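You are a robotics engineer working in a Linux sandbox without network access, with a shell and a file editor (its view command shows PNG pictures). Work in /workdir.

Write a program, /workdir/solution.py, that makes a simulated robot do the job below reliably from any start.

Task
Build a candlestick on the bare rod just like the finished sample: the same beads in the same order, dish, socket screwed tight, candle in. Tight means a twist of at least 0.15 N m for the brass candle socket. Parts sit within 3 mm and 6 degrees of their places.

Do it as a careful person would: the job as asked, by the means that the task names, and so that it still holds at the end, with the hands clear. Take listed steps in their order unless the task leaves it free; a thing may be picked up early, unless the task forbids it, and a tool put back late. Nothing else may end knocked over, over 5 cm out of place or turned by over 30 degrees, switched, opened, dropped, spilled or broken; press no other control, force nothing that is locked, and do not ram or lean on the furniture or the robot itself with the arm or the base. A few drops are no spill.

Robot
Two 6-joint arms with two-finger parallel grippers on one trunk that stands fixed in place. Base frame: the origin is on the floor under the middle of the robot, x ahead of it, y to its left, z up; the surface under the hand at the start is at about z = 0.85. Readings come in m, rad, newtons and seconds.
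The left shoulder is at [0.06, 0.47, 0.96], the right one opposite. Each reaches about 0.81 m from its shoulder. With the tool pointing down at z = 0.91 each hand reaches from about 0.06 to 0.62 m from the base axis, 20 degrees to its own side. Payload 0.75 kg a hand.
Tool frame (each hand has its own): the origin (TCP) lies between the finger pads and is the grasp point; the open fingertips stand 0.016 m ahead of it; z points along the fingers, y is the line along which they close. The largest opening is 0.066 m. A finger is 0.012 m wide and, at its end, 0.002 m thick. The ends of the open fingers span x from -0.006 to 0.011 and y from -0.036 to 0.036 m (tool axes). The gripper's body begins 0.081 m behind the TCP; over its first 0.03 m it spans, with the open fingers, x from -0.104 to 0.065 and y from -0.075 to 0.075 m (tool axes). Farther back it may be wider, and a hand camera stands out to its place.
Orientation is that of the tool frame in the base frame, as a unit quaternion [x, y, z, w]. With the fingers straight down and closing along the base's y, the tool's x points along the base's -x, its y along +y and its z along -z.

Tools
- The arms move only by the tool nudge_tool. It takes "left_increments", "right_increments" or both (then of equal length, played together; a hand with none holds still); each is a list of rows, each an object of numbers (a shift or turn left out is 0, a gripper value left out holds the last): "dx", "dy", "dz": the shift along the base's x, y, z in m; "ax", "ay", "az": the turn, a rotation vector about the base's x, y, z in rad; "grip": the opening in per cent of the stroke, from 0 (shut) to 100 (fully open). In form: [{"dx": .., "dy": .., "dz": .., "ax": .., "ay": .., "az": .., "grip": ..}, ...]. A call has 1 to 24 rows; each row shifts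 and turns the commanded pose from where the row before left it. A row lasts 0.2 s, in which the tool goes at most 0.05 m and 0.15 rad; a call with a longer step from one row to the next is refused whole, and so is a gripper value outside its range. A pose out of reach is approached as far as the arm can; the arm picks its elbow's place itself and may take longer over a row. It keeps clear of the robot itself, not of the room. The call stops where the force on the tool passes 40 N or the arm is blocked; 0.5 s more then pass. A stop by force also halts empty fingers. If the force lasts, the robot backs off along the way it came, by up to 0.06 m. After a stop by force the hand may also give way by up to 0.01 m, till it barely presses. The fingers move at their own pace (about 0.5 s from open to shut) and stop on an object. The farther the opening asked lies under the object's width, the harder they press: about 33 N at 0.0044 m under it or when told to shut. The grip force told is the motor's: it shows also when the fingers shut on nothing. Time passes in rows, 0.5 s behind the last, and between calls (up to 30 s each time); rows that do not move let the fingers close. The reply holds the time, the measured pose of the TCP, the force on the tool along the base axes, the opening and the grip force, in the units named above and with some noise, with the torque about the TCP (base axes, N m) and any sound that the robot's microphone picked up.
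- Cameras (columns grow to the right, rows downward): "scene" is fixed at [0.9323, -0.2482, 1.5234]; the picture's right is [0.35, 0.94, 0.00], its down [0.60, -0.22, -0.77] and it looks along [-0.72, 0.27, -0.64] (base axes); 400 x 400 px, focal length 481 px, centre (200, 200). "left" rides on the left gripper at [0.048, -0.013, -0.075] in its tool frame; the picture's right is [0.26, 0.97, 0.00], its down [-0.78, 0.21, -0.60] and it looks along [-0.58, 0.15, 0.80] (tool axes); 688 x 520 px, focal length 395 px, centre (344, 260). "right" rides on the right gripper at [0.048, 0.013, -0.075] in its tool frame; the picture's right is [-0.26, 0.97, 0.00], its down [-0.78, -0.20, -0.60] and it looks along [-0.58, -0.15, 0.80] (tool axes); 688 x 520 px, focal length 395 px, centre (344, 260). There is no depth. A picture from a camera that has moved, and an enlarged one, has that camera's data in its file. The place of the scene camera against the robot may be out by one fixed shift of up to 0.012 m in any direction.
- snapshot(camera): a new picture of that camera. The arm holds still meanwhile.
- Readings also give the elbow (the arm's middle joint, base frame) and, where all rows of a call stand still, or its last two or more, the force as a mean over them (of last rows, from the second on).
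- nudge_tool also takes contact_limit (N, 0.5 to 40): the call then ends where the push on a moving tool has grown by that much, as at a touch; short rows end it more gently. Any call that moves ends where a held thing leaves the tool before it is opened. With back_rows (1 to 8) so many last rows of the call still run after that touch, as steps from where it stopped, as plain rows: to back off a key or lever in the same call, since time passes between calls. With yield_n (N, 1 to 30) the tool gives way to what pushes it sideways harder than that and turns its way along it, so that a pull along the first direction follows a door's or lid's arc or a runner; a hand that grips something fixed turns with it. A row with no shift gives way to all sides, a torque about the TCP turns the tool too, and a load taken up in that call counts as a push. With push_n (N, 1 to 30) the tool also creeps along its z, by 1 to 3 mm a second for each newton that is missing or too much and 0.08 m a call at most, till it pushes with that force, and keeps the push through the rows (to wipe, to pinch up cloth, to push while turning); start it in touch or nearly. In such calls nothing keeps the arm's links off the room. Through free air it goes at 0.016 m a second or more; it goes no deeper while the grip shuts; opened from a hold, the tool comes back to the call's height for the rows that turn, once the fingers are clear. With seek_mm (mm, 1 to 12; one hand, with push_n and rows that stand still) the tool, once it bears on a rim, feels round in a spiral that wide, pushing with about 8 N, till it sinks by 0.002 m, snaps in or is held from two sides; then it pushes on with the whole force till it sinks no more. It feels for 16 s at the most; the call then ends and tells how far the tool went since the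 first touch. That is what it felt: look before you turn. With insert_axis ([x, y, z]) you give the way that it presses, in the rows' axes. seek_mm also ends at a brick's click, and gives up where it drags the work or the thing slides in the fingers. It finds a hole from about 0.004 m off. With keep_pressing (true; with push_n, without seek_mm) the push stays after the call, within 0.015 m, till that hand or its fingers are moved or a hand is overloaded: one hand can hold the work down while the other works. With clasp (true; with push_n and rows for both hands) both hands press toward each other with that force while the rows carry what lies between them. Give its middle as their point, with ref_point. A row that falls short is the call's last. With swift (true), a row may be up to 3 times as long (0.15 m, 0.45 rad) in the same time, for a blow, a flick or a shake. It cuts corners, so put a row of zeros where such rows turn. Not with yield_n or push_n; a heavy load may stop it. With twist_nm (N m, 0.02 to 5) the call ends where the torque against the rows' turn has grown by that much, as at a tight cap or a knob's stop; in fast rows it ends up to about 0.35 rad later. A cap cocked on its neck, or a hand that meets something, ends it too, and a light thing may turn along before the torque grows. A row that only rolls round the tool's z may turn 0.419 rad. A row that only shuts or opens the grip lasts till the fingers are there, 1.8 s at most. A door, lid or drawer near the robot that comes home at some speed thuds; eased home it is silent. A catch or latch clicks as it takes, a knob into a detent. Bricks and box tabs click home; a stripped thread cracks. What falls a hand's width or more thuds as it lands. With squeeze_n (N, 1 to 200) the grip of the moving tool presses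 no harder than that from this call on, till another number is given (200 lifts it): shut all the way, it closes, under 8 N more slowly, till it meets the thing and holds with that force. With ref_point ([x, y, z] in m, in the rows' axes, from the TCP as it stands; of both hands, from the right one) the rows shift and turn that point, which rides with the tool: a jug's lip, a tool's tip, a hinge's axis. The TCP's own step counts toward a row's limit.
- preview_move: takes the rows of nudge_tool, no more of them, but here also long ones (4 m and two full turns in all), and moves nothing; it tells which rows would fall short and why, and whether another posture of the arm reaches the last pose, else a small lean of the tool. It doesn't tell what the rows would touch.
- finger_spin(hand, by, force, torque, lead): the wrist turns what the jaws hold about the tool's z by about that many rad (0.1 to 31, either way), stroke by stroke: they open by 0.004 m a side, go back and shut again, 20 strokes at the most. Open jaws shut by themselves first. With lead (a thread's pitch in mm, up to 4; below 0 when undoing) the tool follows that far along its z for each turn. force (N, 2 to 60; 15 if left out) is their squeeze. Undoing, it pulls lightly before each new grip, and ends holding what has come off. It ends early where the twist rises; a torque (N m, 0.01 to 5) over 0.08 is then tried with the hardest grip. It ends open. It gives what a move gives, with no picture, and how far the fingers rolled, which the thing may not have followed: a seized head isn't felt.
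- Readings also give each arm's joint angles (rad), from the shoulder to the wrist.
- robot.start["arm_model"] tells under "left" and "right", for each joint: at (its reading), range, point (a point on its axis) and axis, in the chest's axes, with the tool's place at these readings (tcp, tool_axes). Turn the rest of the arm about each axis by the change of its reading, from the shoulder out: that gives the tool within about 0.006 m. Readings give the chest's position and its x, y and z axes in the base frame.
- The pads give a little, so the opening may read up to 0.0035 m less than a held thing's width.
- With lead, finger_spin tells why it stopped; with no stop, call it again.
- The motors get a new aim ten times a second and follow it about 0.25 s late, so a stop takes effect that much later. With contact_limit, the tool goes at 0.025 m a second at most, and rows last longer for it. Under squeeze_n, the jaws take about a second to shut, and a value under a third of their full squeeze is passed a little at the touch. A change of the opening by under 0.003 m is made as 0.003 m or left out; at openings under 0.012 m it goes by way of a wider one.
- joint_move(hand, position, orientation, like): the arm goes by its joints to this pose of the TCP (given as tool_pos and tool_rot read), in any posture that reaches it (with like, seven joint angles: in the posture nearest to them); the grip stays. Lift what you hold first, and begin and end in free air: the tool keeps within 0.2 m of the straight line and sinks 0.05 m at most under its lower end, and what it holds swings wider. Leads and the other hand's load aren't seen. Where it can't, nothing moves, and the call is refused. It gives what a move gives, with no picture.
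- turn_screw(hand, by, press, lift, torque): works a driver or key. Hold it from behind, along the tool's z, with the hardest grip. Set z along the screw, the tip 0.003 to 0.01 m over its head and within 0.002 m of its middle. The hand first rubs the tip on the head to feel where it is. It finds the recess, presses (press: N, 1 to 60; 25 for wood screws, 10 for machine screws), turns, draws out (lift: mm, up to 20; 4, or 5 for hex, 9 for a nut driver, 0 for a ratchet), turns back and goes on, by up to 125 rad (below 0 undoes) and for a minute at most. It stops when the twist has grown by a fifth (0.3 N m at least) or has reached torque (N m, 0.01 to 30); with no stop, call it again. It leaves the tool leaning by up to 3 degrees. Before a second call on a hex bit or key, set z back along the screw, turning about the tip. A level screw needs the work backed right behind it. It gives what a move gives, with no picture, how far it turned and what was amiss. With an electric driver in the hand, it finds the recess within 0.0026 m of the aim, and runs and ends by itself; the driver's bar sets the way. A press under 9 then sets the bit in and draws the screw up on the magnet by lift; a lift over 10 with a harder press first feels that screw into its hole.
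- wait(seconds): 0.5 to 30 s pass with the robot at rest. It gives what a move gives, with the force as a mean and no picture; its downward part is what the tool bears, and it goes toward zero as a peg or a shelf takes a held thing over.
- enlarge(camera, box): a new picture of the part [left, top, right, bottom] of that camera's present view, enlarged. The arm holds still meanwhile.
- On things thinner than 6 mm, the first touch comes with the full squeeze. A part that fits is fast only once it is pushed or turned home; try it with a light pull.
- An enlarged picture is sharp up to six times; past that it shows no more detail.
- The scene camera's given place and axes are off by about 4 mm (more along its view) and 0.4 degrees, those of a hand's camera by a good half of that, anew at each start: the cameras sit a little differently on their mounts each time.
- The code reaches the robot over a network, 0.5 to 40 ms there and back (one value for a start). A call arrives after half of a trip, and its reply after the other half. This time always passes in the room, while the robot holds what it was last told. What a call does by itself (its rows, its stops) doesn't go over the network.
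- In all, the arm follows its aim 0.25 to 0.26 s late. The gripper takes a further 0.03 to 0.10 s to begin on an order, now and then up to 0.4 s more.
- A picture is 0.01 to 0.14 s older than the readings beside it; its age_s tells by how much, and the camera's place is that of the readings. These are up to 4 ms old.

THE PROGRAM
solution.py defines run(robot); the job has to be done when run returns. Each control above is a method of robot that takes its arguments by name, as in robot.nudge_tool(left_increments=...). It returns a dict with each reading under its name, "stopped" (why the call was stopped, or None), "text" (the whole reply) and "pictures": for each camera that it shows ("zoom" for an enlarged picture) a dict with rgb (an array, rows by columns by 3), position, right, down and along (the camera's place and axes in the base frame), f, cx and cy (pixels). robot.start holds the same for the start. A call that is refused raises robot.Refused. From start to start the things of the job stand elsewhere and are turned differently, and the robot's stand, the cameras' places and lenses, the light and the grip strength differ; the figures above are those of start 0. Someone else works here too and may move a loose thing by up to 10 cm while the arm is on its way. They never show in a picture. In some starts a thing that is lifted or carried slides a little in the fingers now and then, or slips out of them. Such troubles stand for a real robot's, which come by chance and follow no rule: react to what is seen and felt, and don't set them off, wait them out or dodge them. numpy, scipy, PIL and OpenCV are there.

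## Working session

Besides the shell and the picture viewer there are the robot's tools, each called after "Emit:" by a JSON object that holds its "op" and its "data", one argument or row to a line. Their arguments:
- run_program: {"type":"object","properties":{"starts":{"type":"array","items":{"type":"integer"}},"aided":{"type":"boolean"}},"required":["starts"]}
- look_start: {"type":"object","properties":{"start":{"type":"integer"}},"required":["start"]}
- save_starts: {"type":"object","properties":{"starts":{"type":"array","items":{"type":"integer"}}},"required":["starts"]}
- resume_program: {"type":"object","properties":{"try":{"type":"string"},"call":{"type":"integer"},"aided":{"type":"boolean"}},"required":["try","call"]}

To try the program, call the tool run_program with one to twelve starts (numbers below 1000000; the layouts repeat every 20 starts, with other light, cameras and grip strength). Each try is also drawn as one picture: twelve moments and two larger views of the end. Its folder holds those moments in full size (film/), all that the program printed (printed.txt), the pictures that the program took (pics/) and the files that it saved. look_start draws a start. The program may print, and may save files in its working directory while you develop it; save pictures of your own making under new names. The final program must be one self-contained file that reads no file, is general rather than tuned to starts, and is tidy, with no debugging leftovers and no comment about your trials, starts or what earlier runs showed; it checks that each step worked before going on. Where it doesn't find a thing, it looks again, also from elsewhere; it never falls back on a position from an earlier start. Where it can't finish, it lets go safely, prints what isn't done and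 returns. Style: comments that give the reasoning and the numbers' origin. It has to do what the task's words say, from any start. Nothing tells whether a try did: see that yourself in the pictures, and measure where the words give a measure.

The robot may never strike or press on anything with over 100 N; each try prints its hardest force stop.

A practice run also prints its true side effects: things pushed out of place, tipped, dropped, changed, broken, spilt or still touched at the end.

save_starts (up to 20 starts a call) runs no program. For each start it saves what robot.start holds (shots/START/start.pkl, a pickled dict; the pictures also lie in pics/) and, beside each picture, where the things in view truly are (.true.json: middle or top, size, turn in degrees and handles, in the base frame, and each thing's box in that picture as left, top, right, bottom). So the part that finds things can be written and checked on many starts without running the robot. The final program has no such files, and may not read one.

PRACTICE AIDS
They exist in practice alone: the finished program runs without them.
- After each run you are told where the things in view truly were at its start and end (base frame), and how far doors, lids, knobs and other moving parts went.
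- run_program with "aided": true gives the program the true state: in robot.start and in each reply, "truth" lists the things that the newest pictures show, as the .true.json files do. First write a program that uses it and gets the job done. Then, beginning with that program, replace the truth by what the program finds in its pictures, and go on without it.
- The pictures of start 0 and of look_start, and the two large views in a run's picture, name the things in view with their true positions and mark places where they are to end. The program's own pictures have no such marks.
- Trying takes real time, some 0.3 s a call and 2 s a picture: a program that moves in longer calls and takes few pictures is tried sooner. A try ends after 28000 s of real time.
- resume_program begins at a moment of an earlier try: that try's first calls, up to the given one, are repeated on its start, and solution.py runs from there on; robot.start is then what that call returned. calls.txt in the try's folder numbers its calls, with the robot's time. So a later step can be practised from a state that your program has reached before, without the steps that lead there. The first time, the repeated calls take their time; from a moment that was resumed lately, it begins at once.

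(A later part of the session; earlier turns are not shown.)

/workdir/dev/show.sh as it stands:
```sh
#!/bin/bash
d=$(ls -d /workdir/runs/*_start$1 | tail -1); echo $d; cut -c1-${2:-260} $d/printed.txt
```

View /workdir/dev/m.png

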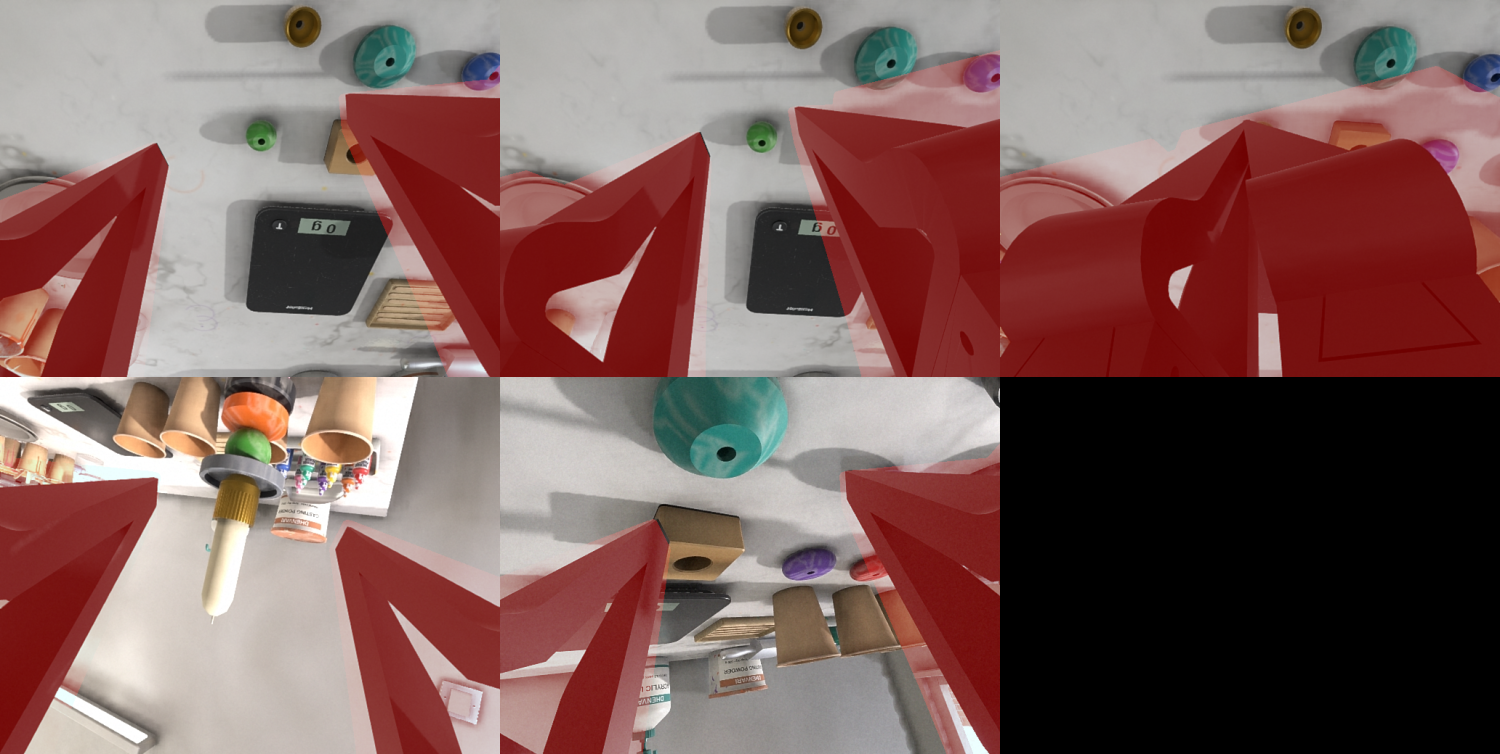

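Emit:
{"op": "run_program", "data": {
  "starts": [3,5,10,17],
  "aided": true
}}

```text
start 3: the program ran to its end; ended at 214 s after 233 calls; force stops 0; side effects: none; picture: runs/008_start3/film.png
truly, at the start (base frame, m): candlestick foot middle [0.447, -0.078, 0.939], turned -95.0 degrees; teal cone bead middle [0.366, -0.271, 0.86], turned -92.0 degrees; yellow ball bead middle [0.405, 0.023, 0.863], turned -86.0 degrees; purple ring bead middle [0.546, -0.136, 0.857], turned -89.0 degrees; pink drum bead middle [0.383, 0.195, 0.861], turned -56.0 degrees; black disc bead middle [0.363, -0.181, 0.856], turned -87.0 degrees; orange spindle bead middle [0.382, 0.104, 0.86], turned 94.0 degrees; green ball bead middle [0.475, -0.38, 0.863], turned 102.0 degrees; grey drip dish middle [0.488, 0.035, 0.855], turned -103.0 degrees; cream candle middle [0.452, -0.246, 0.89], turned -72.0 degrees; brass candle socket middle [0.543, -0.413, 0.865], turned -52.0 degrees; blue ball bead middle [0.456, -0.18, 0.863], turned -90.0 degrees; finished sample candlestick middle [0.498, 0.14, 0.98], turned -87.0 degrees; candle block middle [0.538, -0.27, 0.862], turned -90.0 degrees; red ring bead middle [0.552, -0.07, 0.857], turned -90.0 degrees; clean paper cup middle [0.65, -0.1, 0.892], turned -80.0 degrees
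truly, at the end (base frame, m): candlestick foot middle [0.447, -0.078, 0.939], turned -95.0 degrees; teal cone bead middle [0.366, -0.271, 0.86], turned -92.0 degrees; yellow ball bead middle [0.405, 0.023, 0.863], turned -86.0 degrees; purple ring bead middle [0.546, -0.136, 0.857], turned -89.0 degrees; pink drum bead middle [0.383, 0.195, 0.861], turned -56.0 degrees; black disc bead middle [0.363, -0.181, 0.856], turned -87.0 degrees; orange spindle bead middle [0.382, 0.104, 0.86], turned 94.0 degrees; green ball bead middle [0.475, -0.38, 0.863], turned 102.0 degrees; grey drip dish middle [0.488, 0.035, 0.855], turned -103.0 degrees; cream candle middle [0.452, -0.246, 0.89], turned -72.0 degrees; brass candle socket middle [0.543, -0.413, 0.865], turned -52.0 degrees; blue ball bead middle [0.456, -0.18, 0.863], turned -90.0 degrees; finished sample candlestick middle [0.498, 0.14, 0.98], turned -87.0 degrees; candle block middle [0.538, -0.27, 0.862], turned -90.0 degrees
truly, parts that move: scale tare button slides from 0 (shut) to 2 (open) mm: -0 at the start, -0 to -0 on the way, -0 at the end
 -5. ] band [ 2.5 16.7  2.4  1.2  1.6  1.2]
left 2 None [-1.4  1.8  3.5] [-13.1   4.3   4.9] -> 6 [ 0.1  1.6 -1.6] [ 0.8  0.3 -1.6] band [ 2.4 16.7  2.4  1.2  1.6  1.2]
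left 2 None [ 1.6 -1.2  7.8] [-18.8  -3.4   3.4] -> 6 [-2.1 -1.  -1.5] [ 5.3 -1.6  0.6] band [ 2.6 12.3  2.4  2.2  3.   2.1]
left 2 None [ 0.3  1.2 -8.9] [13.9  9.7 -2.5] -> 6 [ 0.1 -0.7  1.3] [-2.3 -5.9 -2.2] band [ 2.6 15.9  2.4  2.2  1.6  1.2]
left 2 None [-1.5 -0.4  7. ] [-9.1 -8.1 -5.8] -> 2 [ 0.3  0.2 -0.6] [-1.6  1.3  1.4] band [ 2.4 17.8  2.4  1.7  1.6  1.2]
left 2 None [ 2.9 -0.2  3.7] [ 2.2 -8.7  5.6] -> 6 [0.8 0.2 3.4] [-7.9 -6.3 -2.6] band [ 2.1 17.1  2.4  2.3  1.6  1.2]
left 2 None [-0.6  1.3  0.6] [-6.9 16.5  2.8] -> 6 [0.2 0.2 3.1] [ -1.4 -13.6  -4.1] band [ 2.1 14.9  2.4  1.2  1.6  2.4]
left 2 None [-0.  -3.6  5.4] [  7.4 -23.9 -10.9] -> 4 [-0.  -0.3 -0.6] [ 1.2  5.9 -0.7] band [ 2.1 10.6  5.8  1.2  1.6  2.8]
right 2 None [-3.2  0.5 -4.1] [-9.5 14.8 -0.7] -> 6 [-0.   0.3  0.8] [-4.1 -0.7 -1. ] band [ 3.1 15.4  7.6  1.2  5.2  1.2]
right 2 None [ 1.9 -0.   1.2] [12.2  7.2 -6. ] -> 6 [0.3 0.5 0.8] [ 2.2 -5.9 11.2] band [ 2.7 15.4  7.4  1.2  5.2  1.2]
right 2 None [-0.   0.9 -4.4] [-12.4   3.8   0.5] -> 5 [0.4 0.2 0.3] [-1.6 -5.9  1.7] band [ 2.6 16.8  6.5  1.2  5.2  1.2]
right 2 None [-0.5 -1.   1.2] [ 3.2 -1.2  1.3] -> 4 [-0.3  0.4  0.4] [-7.8  5.3 -1.8] band [ 2.6 17.3  7.9  1.8  5.   2.7]
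right 2 None [ 2.   0.8 -2.8] [-15.2  -7.8   8.2] -> 6 [-0.4  0.2  0.9] [-0.8 -0.4  8.7] band [ 2.2 17.3  6.4  1.9  5.   1.8]
right 2 None [-2.6 -2.8  2.9] [18.6 11.8  4.1] -> 6 [-0.4 -0.5 -2.2] [-5.6  3.  -3.4] band [ 3.2 14.7  6.4  2.7  6.9  1.2]
right 2 None [ 0.1  1.2 -2.5] [-1.1  3.2  3.8] -> 6 [ 0.7 -1.3 -1. ] [-4.3  6.3 -0.6] band [ 2.5 17.3  5.3  2.8  3.2  1.2]
right 2 None [-1.1 -1.  -1. ] [ -7.6 -12.3  -2.2] -> 4 [ 0.4  0.1 -0. ] [-2.7  4.1 -2.4] band [ 2.2 17.3  5.3  2.7  1.6  1.5]
right 2 None [0.8 1.3 1.5] [9.7 7.1 1.6] -> 6 [-1.1 -0.4 -0.4] [1.7 4.2 4.2] band [ 1.3 13.5  7.   1.2  2.7  1.2]
right 2 None [ 1.1 -2.5  5.2] [14.4  2.4 -1.6] -> 6 [ 0.  -0.4  1.2] [ 0.3 -7.6  8.1] band [ 0.8 11.6  6.2  2.6  3.1  1.2]
right 2 None [ 0.7  1.1 -0.5] [-10.3  -6.5   4.9] -> 5 [-0.7 -0.   0. ] [-1.2  8.2 -4. ] band [ 0.8 14.3  6.2  1.6  3.1  1.2]
right 2 None [ 1.1 -2.2  1.2] [ 7.1  7.  -3.4] -> 1 [-0.5 -0.1 -0.1] [4.3 7.  5. ] band [ 0.8 14.3  6.2  1.6  3.1  1.2]
right 2 None [-0.2  1.   5. ] [ -5.9 -11.4   8.9] -> 3 [ 0.  -0.3  0.3] [-0.4  2.  -3.2] band [ 0.8 13.6  6.2  3.1  4.   1.2]

start 5: the program ran to its end; ended at 204 s after 219 calls; force stops 0; side effects: none; picture: runs/008_start5/film.png
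truly, at the start (base frame, m): candlestick foot middle [0.399, -0.013, 0.939], turned -88.0 degrees; teal cone bead middle [0.403, -0.217, 0.86], turned -94.0 degrees; yellow ball bead middle [0.308, 0.111, 0.863], turned 101.0 degrees; purple ring bead middle [0.497, -0.132, 0.857], turned 38.0 degrees; pink drum bead middle [0.322, 0.177, 0.861], turned 158.0 degrees; black disc bead middle [0.321, -0.129, 0.856], turned 95.0 degrees; orange spindle bead middle [0.379, 0.088, 0.86], turned -77.0 degrees; green ball bead middle [0.481, -0.317, 0.863], turned -12.0 degrees; grey drip dish middle [0.475, 0.101, 0.855], turned -102.0 degrees; cream candle middle [0.319, -0.279, 0.89], turned 117.0 degrees; brass candle socket middle [0.382, -0.295, 0.865], turned -65.0 degrees; finished sample candlestick middle [0.422, 0.211, 0.98], turned -81.0 degrees; blue ball bead middle [0.406, -0.13, 0.863], turned -90.0 degrees; candle block middle [0.488, -0.22, 0.862], turned -90.0 degrees; red ring bead middle [0.502, -0.02, 0.857], turned -90.0 degrees; clean paper cup middle [0.59, 0.235, 0.892], turned -95.0 degrees
truly, at the end (base frame, m): candlestick foot middle [0.399, -0.013, 0.939], turned -88.0 degrees; teal cone bead middle [0.403, -0.217, 0.86], turned -94.0 degrees; yellow ball bead middle [0.308, 0.111, 0.863], turned 101.0 degrees; purple ring bead middle [0.497, -0.132, 0.857], turned 38.0 degrees; pink drum bead middle [0.322, 0.177, 0.861], turned 158.0 degrees; black disc bead middle [0.321, -0.129, 0.856], turned 95.0 degrees; orange spindle bead middle [0.379, 0.088, 0.86], turned -77.0 degrees; green ball bead middle [0.481, -0.317, 0.863], turned -12.0 degrees; grey drip dish middle [0.475, 0.101, 0.855], turned -102.0 degrees; cream candle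 middle [0.319, -0.279, 0.89], turned 117.0 degrees; brass candle socket middle [0.382, -0.295, 0.865], turned -65.0 degrees; finished sample candlestick middle [0.422, 0.211, 0.98], turned -81.0 degrees; candle block middle [0.488, -0.22, 0.862], turned -90.0 degrees; blue ball bead middle [0.406, -0.13, 0.863], turned -90.0 degrees; scale tare button middle [0.594, -0.285, 0.869], slid to -0.0 (shut 0.0, open 0.002); clean paper cup middle [0.59, 0.235, 0.892], turned -95.0 degrees
truly, parts that move: scale tare button slides from 0 (shut) to 2 (open) mm: -0 at the start, -0 to -0 on the way, -0 at the end
 -1.8] band [ 1.  19.5  2.4  1.8  1.6  1.2]
left 2 None [1.4 0.  7.5] [-14.4 -11.5  -0.5] -> 6 [ 0.5  0.1 -0.9] [8.1 3.7 3.9] band [ 1.1 20.   2.4  1.8  1.6  1.2]
left 2 None [ 1.4 -1.3  9.9] [-22.7  -5.2   6.1] -> 2 [0.2 0.3 0.1] [-1.8 -2.8 -7.8] band [ 1.1 17.3  2.4  3.4  1.6  1.2]
left 2 None [ 1.8 -1.6  6.6] [ -2.4 -21.5   7.3] -> 6 [ 1.3 -0.4  2.1] [-8.3 -1.2  4.1] band [ 0.8 12.1  2.4  1.2  1.6  1.2]
left 2 None [ 3.1  0.7 -4.8] [3.5 1.8 2.8] -> 6 [ 0.1  0.4 -1.9] [ 3.6  0.6 -5.5] band [ 0.8 15.3  2.4  1.2  1.6  1.2]
left 2 None [-1.8 -0.   2. ] [  6.4 -10.8   0.5] -> 4 [ 0.   0.2 -0.5] [-6.5 -1.   0. ] band [ 0.8 15.3  2.4  1.2  1.6  1.2]
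left 2 None [ 1.6 -0.7 -3.9] [ 10.6 -12.2  -3.3] -> 3 [ 0.3  0.1 -0.2] [1.3 3.8 5.6] band [ 0.8 17.5  2.5  1.2  1.6  1.2]
left 2 None [ 1.7  0.5 12.2] [-14.2 -19.6  -2.6] -> 3 [0.1 0.5 0.4] [-7.1 -4.7 -0.7] band [ 1.1 14.3  2.5  1.2  1.6  1.2]
right 2 None [-1.1 -0.7 -5.3] [-2.3  7.3 -4.4] -> 5 [-0.6  0.3  0.1] [-3.8 -4.1  2.6] band [ 1.4 12.7  6.   1.2  2.4  1.2]
right 2 None [ 0.2 -1.   1.6] [ 2.6 -1.1 -2.2] -> 1 [0.1 0.4 0.3] [ 1.8  0.8 -0.3] band [ 1.4 12.7  6.   1.2  2.4  1.2]
right 2 None [ 1.5  1.4 -4.1] [-16.4  -2.1   6.4] -> 6 [ 0.1 -1.5  1.1] [-0.7 -0.7 -1.8] band [ 1.4 18.1  5.4  1.2  1.6  2.4]
right 2 None [1.  0.1 3.5] [ 7.3 24.  -0.6] -> 6 [-0.5 -0.5 -0.6] [-1.4  1.4 -0.6] band [ 3.  18.   4.8  1.2  2.1  3.5]
right 2 None [ 0.3  0.6 -3. ] [-3.4  5.7  4.5] -> 6 [ 1.6 -0.2  2.7] [  4.8 -10.6   2.2] band [ 2.4 17.5  3.4  1.2  1.6  1.2]
right 2 None [-1.1 -0.6 -4.9] [-23.4 -17.5  -4.4] -> 6 [ 1.3 -0.3 -1.1] [3.5 3.1 1.5] band [ 3.5 19.   3.1  1.2  4.8  1.2]
right 2 None [-0.2 -1.2 12.4] [17.3 -7.9  5.9] -> 6 [-0.4  0.1  1.6] [-3.5  5.5  2.3] band [ 1.6 12.9  4.2  1.3  2.6  1.2]
right 2 None [ 0.5  0.5 -0.1] [-3.4 -4.4 -0.5] -> 3 [ 0.1 -0.1 -0.6] [ 1.9  0.3 -5.1] band [ 1.  11.7  4.2  1.2  2.6  1.2]
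right 2 None [ 1.   0.4 -1.9] [-1.2 21.4 -1.4] -> 3 [-0.   0.1  0.1] [ 1.7 -5.9  6. ] band [ 1.  12.9  5.   1.2  3.7  1.2]
right 2 None [-0.8 -1.3 -5. ] [-15.1  12.6   1. ] -> 6 [0.1 0.1 0.4] [ 2.7 -5.4 -0.7] band [ 1.  15.3  5.   1.2  3.1  1.2]
right 2 None [-1.9  3.   4.3] [ -1.6 -15.1   7.6] -> 6 [ 0.4 -0.9  0.5] [ 6.3 -0.2 -3.1] band [ 1.  15.3  4.5  1.2  3.1  1.2]
right 2 None [ 2.5 -0.6 -1.5] [-6.6 15.8 -5.7] -> 2 [-0.3 -0.3  0.3] [-0.1 -2.8  2.7] band [ 1.  17.3  7.2  1.2  3.9  1.2]
right 2 None [-1.5  0.5 13.5] [ -2.7 -27.1   0.7] -> 6 [0.1 0.3 0.4] [-4.3  1.2  0.7] band [ 0.8 10.8  6.6  1.2  3.3  1.2]

start 10: the program ran to its end; ended at 227 s after 241 calls; force stops 0; side effects: none; picture: runs/008_start10/film.png
truly, at the start (base frame, m): candlestick foot middle [0.321, 0.027, 0.939], turned -89.0 degrees; teal cone bead middle [0.288, -0.163, 0.86], turned 77.0 degrees; yellow ball bead middle [0.279, 0.128, 0.863], turned -83.0 degrees; purple ring bead middle [0.442, -0.064, 0.857], turned -88.0 degrees; pink drum bead middle [0.278, 0.217, 0.861], turned -157.0 degrees; black disc bead middle [0.288, -0.09, 0.856], turned -96.0 degrees; orange spindle bead middle [0.357, 0.142, 0.86], turned -99.0 degrees; green ball bead middle [0.334, -0.334, 0.863], turned 164.0 degrees; grey drip dish middle [0.43, 0.116, 0.855], turned -82.0 degrees; cream candle middle [0.36, -0.239, 0.89], turned 130.0 degrees; brass candle socket middle [0.252, -0.248, 0.865], turned -173.0 degrees; finished sample candlestick middle [0.408, 0.247, 0.98], turned -93.0 degrees; blue ball bead middle [0.356, -0.08, 0.863], turned -90.0 degrees; candle block middle [0.438, -0.17, 0.862], turned -90.0 degrees; red ring bead middle [0.452, 0.03, 0.857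], turned -90.0 degrees; clean paper cup middle [0.55, 0.19, 0.892], turned -40.0 degrees
truly, at the end (base frame, m): candlestick foot middle [0.291, 0.034, 0.939], turned -90.0 degrees; teal cone bead middle [0.288, -0.163, 0.86], turned 77.0 degrees; yellow ball bead middle [0.279, 0.128, 0.863], turned -83.0 degrees; purple ring bead middle [0.442, -0.064, 0.857], turned -88.0 degrees; pink drum bead middle [0.278, 0.217, 0.861], turned -157.0 degrees; black disc bead middle [0.288, -0.09, 0.856], turned -96.0 degrees; orange spindle bead middle [0.357, 0.142, 0.86], turned -99.0 degrees; green ball bead middle [0.334, -0.334, 0.863], turned 164.0 degrees; grey drip dish middle [0.43, 0.116, 0.855], turned -82.0 degrees; cream candle middle [0.36, -0.239, 0.89], turned 130.0 degrees; brass candle socket middle [0.252, -0.248, 0.865], turned -173.0 degrees; finished sample candlestick middle [0.408, 0.247, 0.98], turned -93.0 degrees; candle block middle [0.438, -0.17, 0.862], turned -90.0 degrees; clean paper cup middle [0.54, 0.285, 0.892], turned -95.0 degrees; blue ball bead middle [0.356, -0.08, 0.863], turned -90.0 degrees; scale tare button middle [0.544, -0.235, 0.869], slid to -0.0 (shut 0.0, open 0.002)
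truly, parts that move: scale tare button slides from 0 (shut) to 2 (open) mm: -0 at the start, -0 to -0 on the way, -0 at the end
] [-2.2 -0.9  3. ] band [ 2.3 16.   4.1  1.2  1.6  1.2]
left 2 None [ 1.  -1.2 -3.7] [ 9.3 -9.6 -2.7] -> 4 [0.3 0.1 0.2] [0.1 6.3 5.5] band [ 2.2 19.   3.1  1.2  1.6  1.2]
left 5 None [ 0.4  0.8 -4.5] [-6.  31.7  2.7] -> 6 [ 0.4  0.8 -0.6] [1.5 1.9 0.1] band [ 1.9 17.8  2.7  1.2  1.7  1.2]
left 3 None [ 2.1 -1.1  8. ] [ 28.4 -14.   -5.4] -> 6 [-0.1  0.4  0.1] [-8.2 -0.9  2.8] band [ 1.9 18.9  2.4  1.2  1.7  1.9]
left 2 None [0.8 1.4 6.5] [-13.1   0.5  -4.5] -> 6 [-0.3  0.3 -0.7] [1.5 0.1 6.9] band [ 1.7 15.   2.4  1.2  2.9  1.2]
left 2 None [-0.7  3.3 -6.2] [10.   8.6 -2.4] -> 6 [ 0.4 -0.4 -0.1] [-2.2 -4.1  9.3] band [ 1.7 17.7  2.4  1.2  2.2  1.2]
left 2 None [0.6 0.9 9.3] [-14.8  -5.1  -4.2] -> 6 [ 0.4 -0.7  0.9] [-4.7 -5.2  4. ] band [ 0.8 15.1  3.   1.2  2.1  1.2]
left 2 None [ 2.4 -1.7  1.8] [ 22.   -2.4 -12.8] -> 5 [ 0.4 -0.4  0.2] [ -0.4  -2.  -10.9] band [ 1.1 12.6  5.2  1.2  2.6  1.3]
right 2 None [-2.8 -1.4 -1.5] [-0.2  3.   1.1] -> 6 [-0.3 -0.6 -0.6] [-10.5   2.4  -4.4] band [ 0.8 13.6  6.   1.2  5.4  1.2]
right 2 None [1.8 2.3 2. ] [16.   6.7 -0. ] -> 6 [-0.1 -0.3  1.2] [ 3.9 -0.4 -2.7] band [ 1.5 13.4  5.9  1.2  3.8  2.6]
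right 2 None [ 0.4  0.5 -5.9] [-2.8  0.1  4.5] -> 6 [0.7 0.6 1.2] [ 4.  -7.2  3. ] band [ 1.1 17.6  5.9  1.2  3.8  2.6]
right 2 None [1.6 2.5 1. ] [-19.4 -21.2  -1.6] -> 3 [ 0.2  0.1 -0.3] [ 2.4 -1.3  0.3] band [ 1.8 17.6  4.9  3.5  3.8  1.2]
right 2 None [-2.4 -0.8 -0.9] [ 1.3  4.4 -2.2] -> 3 [-0.3  0.1 -0.3] [0.7 4.2 1.5] band [ 1.8 18.3  3.3  3.5  1.6  1.2]
right 2 None [ 0.1 -1.1  4.5] [11.3 -6.1 -6.5] -> 6 [-0.7 -2.1 -0.7] [-3.9  9.2  4.3] band [ 1.8 19.8  3.   3.5  1.6  1.2]
right 2 None [ 1.6  1.6 -1. ] [ 4.9 23.3  3.4] -> 2 [-0.2  0.5  0.3] [-0.2 -7.7  0.1] band [ 1.8 20.4  5.3  4.4  2.2  1.7]
right 2 None [-3.6 -1.3 10.1] [ -1.7 -25.1  -0.8] -> 6 [ 0.6  0.4 -1.7] [8.  3.4 3.2] band [ 2.  14.3  5.3  2.7  2.2  2.3]
right 2 None [ 0.4 -0.5 -1.5] [-0.5  4.4 -1.5] -> 6 [-1.9 -0.7  6.3] [ 12.5 -15.7   1.3] band [2.  8.9 5.  2.7 1.6 2. ]
right 2 None [-1.5 -0.9  2.8] [10.5  9.8 -3.1] -> 3 [-0.2 -0.6  0.3] [-4.5 -1.  -3.8] band [ 1.1 12.   5.   1.7  1.6  1.2]
right 2 None [ 2.   2.  -2.1] [ 2.8 -0.6  9.4] -> 3 [-0.  -0.5 -0.1] [-2.9 -6.6  3.3] band [ 1.1 14.7  6.   1.7  1.6  1.2]
right 2 None [-1.9 -2.7 -1.7] [ -9.9 -11.   -6.9] -> 6 [-0.1 -0.4  0.6] [11.2  2.  -5.4] band [ 1.4 14.7  5.1  1.2  1.6  1.2]
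right 2 None [-0.5  1.6  9.2] [ 13.8 -17.6   0.7] -> 3 [-0.2 -0.1  0.2] [2.  0.4 0.7] band [ 1.1 12.   6.9  1.2  2.8  1.2]

start 17: the program ran to its end; ended at 187 s after 206 calls; force stops 0; side effects: none; picture: runs/008_start17/film.png
truly, at the start (base frame, m): candlestick foot middle [0.376, 0.094, 0.939], turned 89.0 degrees; teal cone bead middle [0.358, -0.105, 0.86], turned -67.0 degrees; yellow ball bead middle [0.317, 0.211, 0.863], turned -112.0 degrees; purple ring bead middle [0.509, -0.022, 0.857], turned -74.0 degrees; pink drum bead middle [0.306, 0.324, 0.861], turned 164.0 degrees; black disc bead middle [0.332, -0.03, 0.856], turned -95.0 degrees; orange spindle bead middle [0.406, 0.194, 0.86], turned -94.0 degrees; green ball bead middle [0.343, -0.216, 0.863], turned 17.0 degrees; grey drip dish middle [0.485, 0.174, 0.855], turned -91.0 degrees; cream candle middle [0.515, -0.215, 0.89], turned 115.0 degrees; brass candle socket middle [0.429, -0.182, 0.865], turned -13.0 degrees; blue ball bead middle [0.406, -0.03, 0.863], turned -90.0 degrees; candle block middle [0.488, -0.12, 0.862], turned -90.0 degrees; finished sample candlestick middle [0.464, 0.295, 0.98], turned -81.0 degrees; red ring bead middle [0.502, 0.08, 0.857], turned -90.0 degrees; clean paper cup middle [0.6, 0.05, 0.892], turned -80.0 degrees
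truly, at the end (base frame, m): candlestick foot middle [0.376, 0.094, 0.939], turned 89.0 degrees; teal cone bead middle [0.358, -0.105, 0.86], turned -67.0 degrees; yellow ball bead middle [0.317, 0.211, 0.863], turned -112.0 degrees; purple ring bead middle [0.509, -0.022, 0.857], turned -74.0 degrees; pink drum bead middle [0.306, 0.324, 0.861], turned 164.0 degrees; black disc bead middle [0.332, -0.03, 0.856], turned -95.0 degrees; orange spindle bead middle [0.406, 0.194, 0.86], turned -94.0 degrees; green ball bead middle [0.343, -0.216, 0.863], turned 17.0 degrees; grey drip dish middle [0.485, 0.174, 0.855], turned -91.0 degrees; cream candle middle [0.515, -0.215, 0.89], turned 115.0 degrees; brass candle socket middle [0.429, -0.182, 0.865], turned -13.0 degrees; finished sample candlestick middle [0.464, 0.295, 0.98], turned -81.0 degrees; candle block middle [0.488, -0.12, 0.862], turned -90.0 degrees; clean paper cup middle [0.59, 0.335, 0.892], turned -95.0 degrees
truly, parts that move: scale tare button slides from 0 (shut) to 2 (open) mm: -0 at the start, -0 to -0 on the way, -0 at the end
 2.4  6.2 -2.8] -> 2 [ 0.  -0.2  0.5] [-1.8 -1.9 -4.8] band [ 1.8 13.9  2.8  1.2  3.4  1.2]
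left 2 None [ 0.8 -3.2  6.8] [ -7.5 -16.9  -6.3] -> 6 [1.  0.8 0.8] [5.5 4.2 6.1] band [ 0.8 12.6  3.1  1.2  3.4  1.2]
left 2 None [ 0.7  1.1 -3.4] [ 8.2 -0.6  0.9] -> 2 [ 0.3 -0.4 -0. ] [ 7.  -0.8 -6.4] band [ 0.8 12.6  3.1  1.2  3.4  1.2]
left 2 None [ 3.  -1.1 -2.9] [0.9 9.2 6.4] -> 4 [-0.  -0.7 -0.1] [-0.3 -3.1  2.4] band [ 0.8 12.6  3.4  1.2  2.9  1.2]
left 2 None [-1.2  1.2  1.8] [ -1.6 -13.4  -2.2] -> 2 [ 0.4 -0.2  0.5] [-3.6  4.6  2.5] band [ 1.  12.6  2.8  1.2  2.2  1.2]
left 2 None [ 2.  -0.2 -3.6] [10.  -7.7 -3.1] -> 3 [-0.5 -0.2  0.1] [-1.2  2.5  1.4] band [ 1.  16.5  2.7  1.2  3.2  1.2]
left 2 None [ 0.1 -0.   0.1] [-2.1 28.2  1.6] -> 4 [-0.3  0.1 -0.5] [-1.3 -3.3 -8. ] band [ 2.6 16.5  2.7  2.3  3.2  1.2]
left 2 None [-1.5  0.7 11.3] [ -0.1 -20.4  -0.7] -> 4 [-0.  -0.5 -0.2] [-8.6 -2.3 -0.7] band [ 3.4 11.9  2.7  2.3  4.   2.2]
right 2 None [-0.4 -1.1 -5.6] [-6.9 15.6 -4.5] -> 3 [-0.4 -0.5  0.3] [-0.  -5.7  5.4] band [ 1.9 15.9  6.7  1.2  3.7  1.6]
right 2 None [ 0.4 -0.  -1.6] [-0.4  5.6  0.6] -> 3 [-0.1 -0.5 -0.2] [ 3.7  3.5 -1.1] band [ 1.9 16.5  6.6  1.2  3.7  1.6]
right 2 None [-0.6 -1.9 -2.2] [-27.8 -16.2  -5.8] -> 2 [0.1 0.  0.1] [ 2.1  3.3 -1.3] band [ 2.8 17.5  7.   1.3  3.6  3.1]
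right 2 None [0.7 0.3 1.6] [  6.1  10.7 -15.7] -> 6 [ 0.1  0.4 -1.3] [-0.1  2.4 10.8] band [1.7 7.7 7.6 1.2 3.4 3.1]
right 2 None [-1.3 -0.4  2.6] [-1.3 -5.7 -2.4] -> 6 [0.2 0.2 0.1] [-3.2  2.1  0.2] band [1.7 9.6 5.8 1.2 1.6 1.9]
right 2 None [-0.8  0.6 -2.1] [-4.9  4.6  4.4] -> 2 [0.1 0.1 0.3] [4.1 8.1 1.2] band [1.7 9.6 5.8 1.2 1.6 1.9]
right 2 None [2.9 1.9 3. ] [11.2  2.7  0.8] -> 2 [-0.  -0.3  0.3] [ 0.9  0.1 -4. ] band [2.  9.6 5.8 1.2 1.6 1.2]
right 2 None [ 0.5  0.9 -1.8] [ 1.3 -4.3  0.1] -> 6 [-0.5  0.2 -0.5] [-3.  -5.6  1.6] band [2.  9.6 3.7 1.2 1.6 1.2]
right 2 None [ 0.7  0.5 -1. ] [-24.  -12.2   0.3] -> 2 [-0.1  0.1 -0.4] [ 1.  -3.9  0.3] band [2.  9.6 6.4 3.  1.6 1.2]
right 2 None [-0.6 -1.4  4. ] [ 9.5 13.8 -5. ] -> 4 [-0.   0.5 -0.3] [-2.3 -5.2  5.2] band [ 1.4 10.7  2.4  3.1  1.6  1.2]
right 2 None [-1.   0.7  4.1] [  1.8 -19.    2.7] -> 6 [ 2.1  0.9 -2.1] [ 0.2  2.3 -5.2] band [ 1.4 10.7  2.4  1.2  1.7  1.2]
right 2 None [ 0.1 -0.2  5. ] [ -3.1 -12.3  -2.4] -> 3 [ 0.1 -0.5  0.2] [ 0.3 -4.  -2.4] band [ 1.4 13.5  2.9  1.2  1.6  2.2]
right 2 None [1.8 1.7 6.5] [19.2 -4.3 -3.2] -> 6 [0.1 0.1 0.4] [-3.9 -0.8  2.6] band [ 1.4 12.   2.9  1.2  2.9  1.2]
```

```bash
cd /workdir; dev/show.sh 5 | sed 's/  */ /g'
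```

```text
/workdir/runs/008_start5
left 2 None [ 0.6 -0.8 4.4] [-9. -4.3 -2.6] -> 3 [ 0.3 -0.1 -0.3] [-0.8 -3.9 -0.7] band [ 3. 12.8 6. 2.9 3.6 2.7]
right 2 None [ 0.9 -2. 5.9] [7. 5.5 0.7] -> 4 [-0.4 -0.1 0. ] [5.5 3.2 0.7] band [ 1.4 12. 6. 1.2 2.2 1.2]
left 2 None [-1.6 0.5 -7.3] [11.2 7.3 2.4] -> 3 [-0.2 -0.1 0.4] [-0.7 2.7 -6.5] band [ 1.1 12.8 6. 2.9 3.6 2.7]
left 2 None [ 0.7 -1.6 -5.9] [ 1.9 11.9 2.5] -> 6 [0.6 0.2 0.2] [-3.8 2.7 -1.8] band [ 0.8 12.8 6. 2.3 1.9 2.2]
left 2 None [-1.7 4.1 10.5] [ 17.3 -37.4 0.6] -> 2 [-0. 0.3 0. ] [3.4 3.2 0. ] band [ 2.6 13.9 6. 3.2 1.9 3.8]
left 2 None [ 1.2 -2.7 -5.1] [ 4.3 -4.6 4.7] -> 6 [ 1.1 -0.4 2.6] [-9.4 0.9 -2.3] band [ 2.9 17.3 3.6 2.4 1.6 2.8]
left 2 None [ 0.6 4.7 12.6] [-25.9 7.9 3.6] -> 3 [ 0. 0.5 -0.2] [ 1.2 -5.5 -6.2] band [ 1. 14.8 3.6 1.8 4. 1.2]
left 5 None [-1.2 -0.3 -9.3] [10.8 2.1 -1.8] -> 6 [ 0.4 -0.6 1.2] [ 2.5 -9.4 -1.8] band [ 1. 19.5 2.4 1.8 1.6 1.2]
left 2 None [1.4 0. 7.5] [-14.4 -11.5 -0.5] -> 6 [ 0.5 0.1 -0.9] [8.1 3.7 3.9] band [ 1.1 20. 2.4 1.8 1.6 1.2]
left 2 None [ 1.4 -1.3 9.9] [-22.7 -5.2 6.1] -> 2 [0.2 0.3 0.1] [-1.8 -2.8 -7.8] band [ 1.1 17.3 2.4 3.4 1.6 1.2]
left 2 None [ 1.8 -1.6 6.6] [ -2.4 -21.5 7.3] -> 6 [ 1.3 -0.4 2.1] [-8.3 -1.2 4.1] band [ 0.8 12.1 2.4 1.2 1.6 1.2]
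left 2 None [ 3.1 0.7 -4.8] [3.5 1.8 2.8] -> 6 [ 0.1 0.4 -1.9] [ 3.6 0.6 -5.5] band [ 0.8 15.3 2.4 1.2 1.6 1.2]
left 2 None [-1.8 -0. 2. ] [ 6.4 -10.8 0.5] -> 4 [ 0. 0.2 -0.5] [-6.5 -1. 0. ] band [ 0.8 15.3 2.4 1.2 1.6 1.2]
left 2 None [ 1.6 -0.7 -3.9] [ 10.6 -12.2 -3.3] -> 3 [ 0.3 0.1 -0.2] [1.3 3.8 5.6] band [ 0.8 17.5 2.5 1.2 1.6 1.2]
left 2 None [ 1.7 0.5 12.2] [-14.2 -19.6 -2.6] -> 3 [0.1 0.5 0.4] [-7.1 -4.7 -0.7] band [ 1.1 14.3 2.5 1.2 1.6 1.2]
right 2 None [-1.1 -0.7 -5.3] [-2.3 7.3 -4.4] -> 5 [-0.6 0.3 0.1] [-3.8 -4.1 2.6] band [ 1.4 12.7 6. 1.2 2.4 1.2]
right 2 None [ 0.2 -1. 1.6] [ 2.6 -1.1 -2.2] -> 1 [0.1 0.4 0.3] [ 1.8 0.8 -0.3] band [ 1.4 12.7 6. 1.2 2.4 1.2]
right 2 None [ 1.5 1.4 -4.1] [-16.4 -2.1 6.4] -> 6 [ 0.1 -1.5 1.1] [-0.7 -0.7 -1.8] band [ 1.4 18.1 5.4 1.2 1.6 2.4]
right 2 None [1. 0.1 3.5] [ 7.3 24. -0.6] -> 6 [-0.5 -0.5 -0.6] [-1.4 1.4 -0.6] band [ 3. 18. 4.8 1.2 2.1 3.5]
right 2 None [ 0.3 0.6 -3. ] [-3.4 5.7 4.5] -> 6 [ 1.6 -0.2 2.7] [ 4.8 -10.6 2.2] band [ 2.4 17.5 3.4 1.2 1.6 1.2]
right 2 None [-1.1 -0.6 -4.9] [-23.4 -17.5 -4.4] -> 6 [ 1.3 -0.3 -1.1] [3.5 3.1 1.5] band [ 3.5 19. 3.1 1.2 4.8 1.2]
right 2 None [-0.2 -1.2 12.4] [17.3 -7.9 5.9] -> 6 [-0.4 0.1 1.6] [-3.5 5.5 2.3] band [ 1.6 12.9 4.2 1.3 2.6 1.2]
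right 2 None [ 0.5 0.5 -0.1] [-3.4 -4.4 -0.5] -> 3 [ 0.1 -0.1 -0.6] [ 1.9 0.3 -5.1] band [ 1. 11.7 4.2 1.2 2.6 1.2]
right 2 None [ 1. 0.4 -1.9] [-1.2 21.4 -1.4] -> 3 [-0. 0.1 0.1] [ 1.7 -5.9 6. ] band [ 1. 12.9 5. 1.2 3.7 1.2]
right 2 None [-0.8 -1.3 -5. ] [-15.1 12.6 1. ] -> 6 [0.1 0.1 0.4] [ 2.7 -5.4 -0.7] band [ 1. 15.3 5. 1.2 3.1 1.2]
right 2 None [-1.9 3. 4.3] [ -1.6 -15.1 7.6] -> 6 [ 0.4 -0.9 0.5] [ 6.3 -0.2 -3.1] band [ 1. 15.3 4.5 1.2 3.1 1.2]
right 2 None [ 2.5 -0.6 -1.5] [-6.6 15.8 -5.7] -> 2 [-0.3 -0.3 0.3] [-0.1 -2.8 2.7] band [ 1. 17.3 7.2 1.2 3.9 1.2]
right 2 None [-1.5 0.5 13.5] [ -2.7 -27.1 0.7] -> 6 [0.1 0.3 0.4] [-4.3 1.2 0.7] band [ 0.8 10.8 6.6 1.2 3.3 1.2]
```

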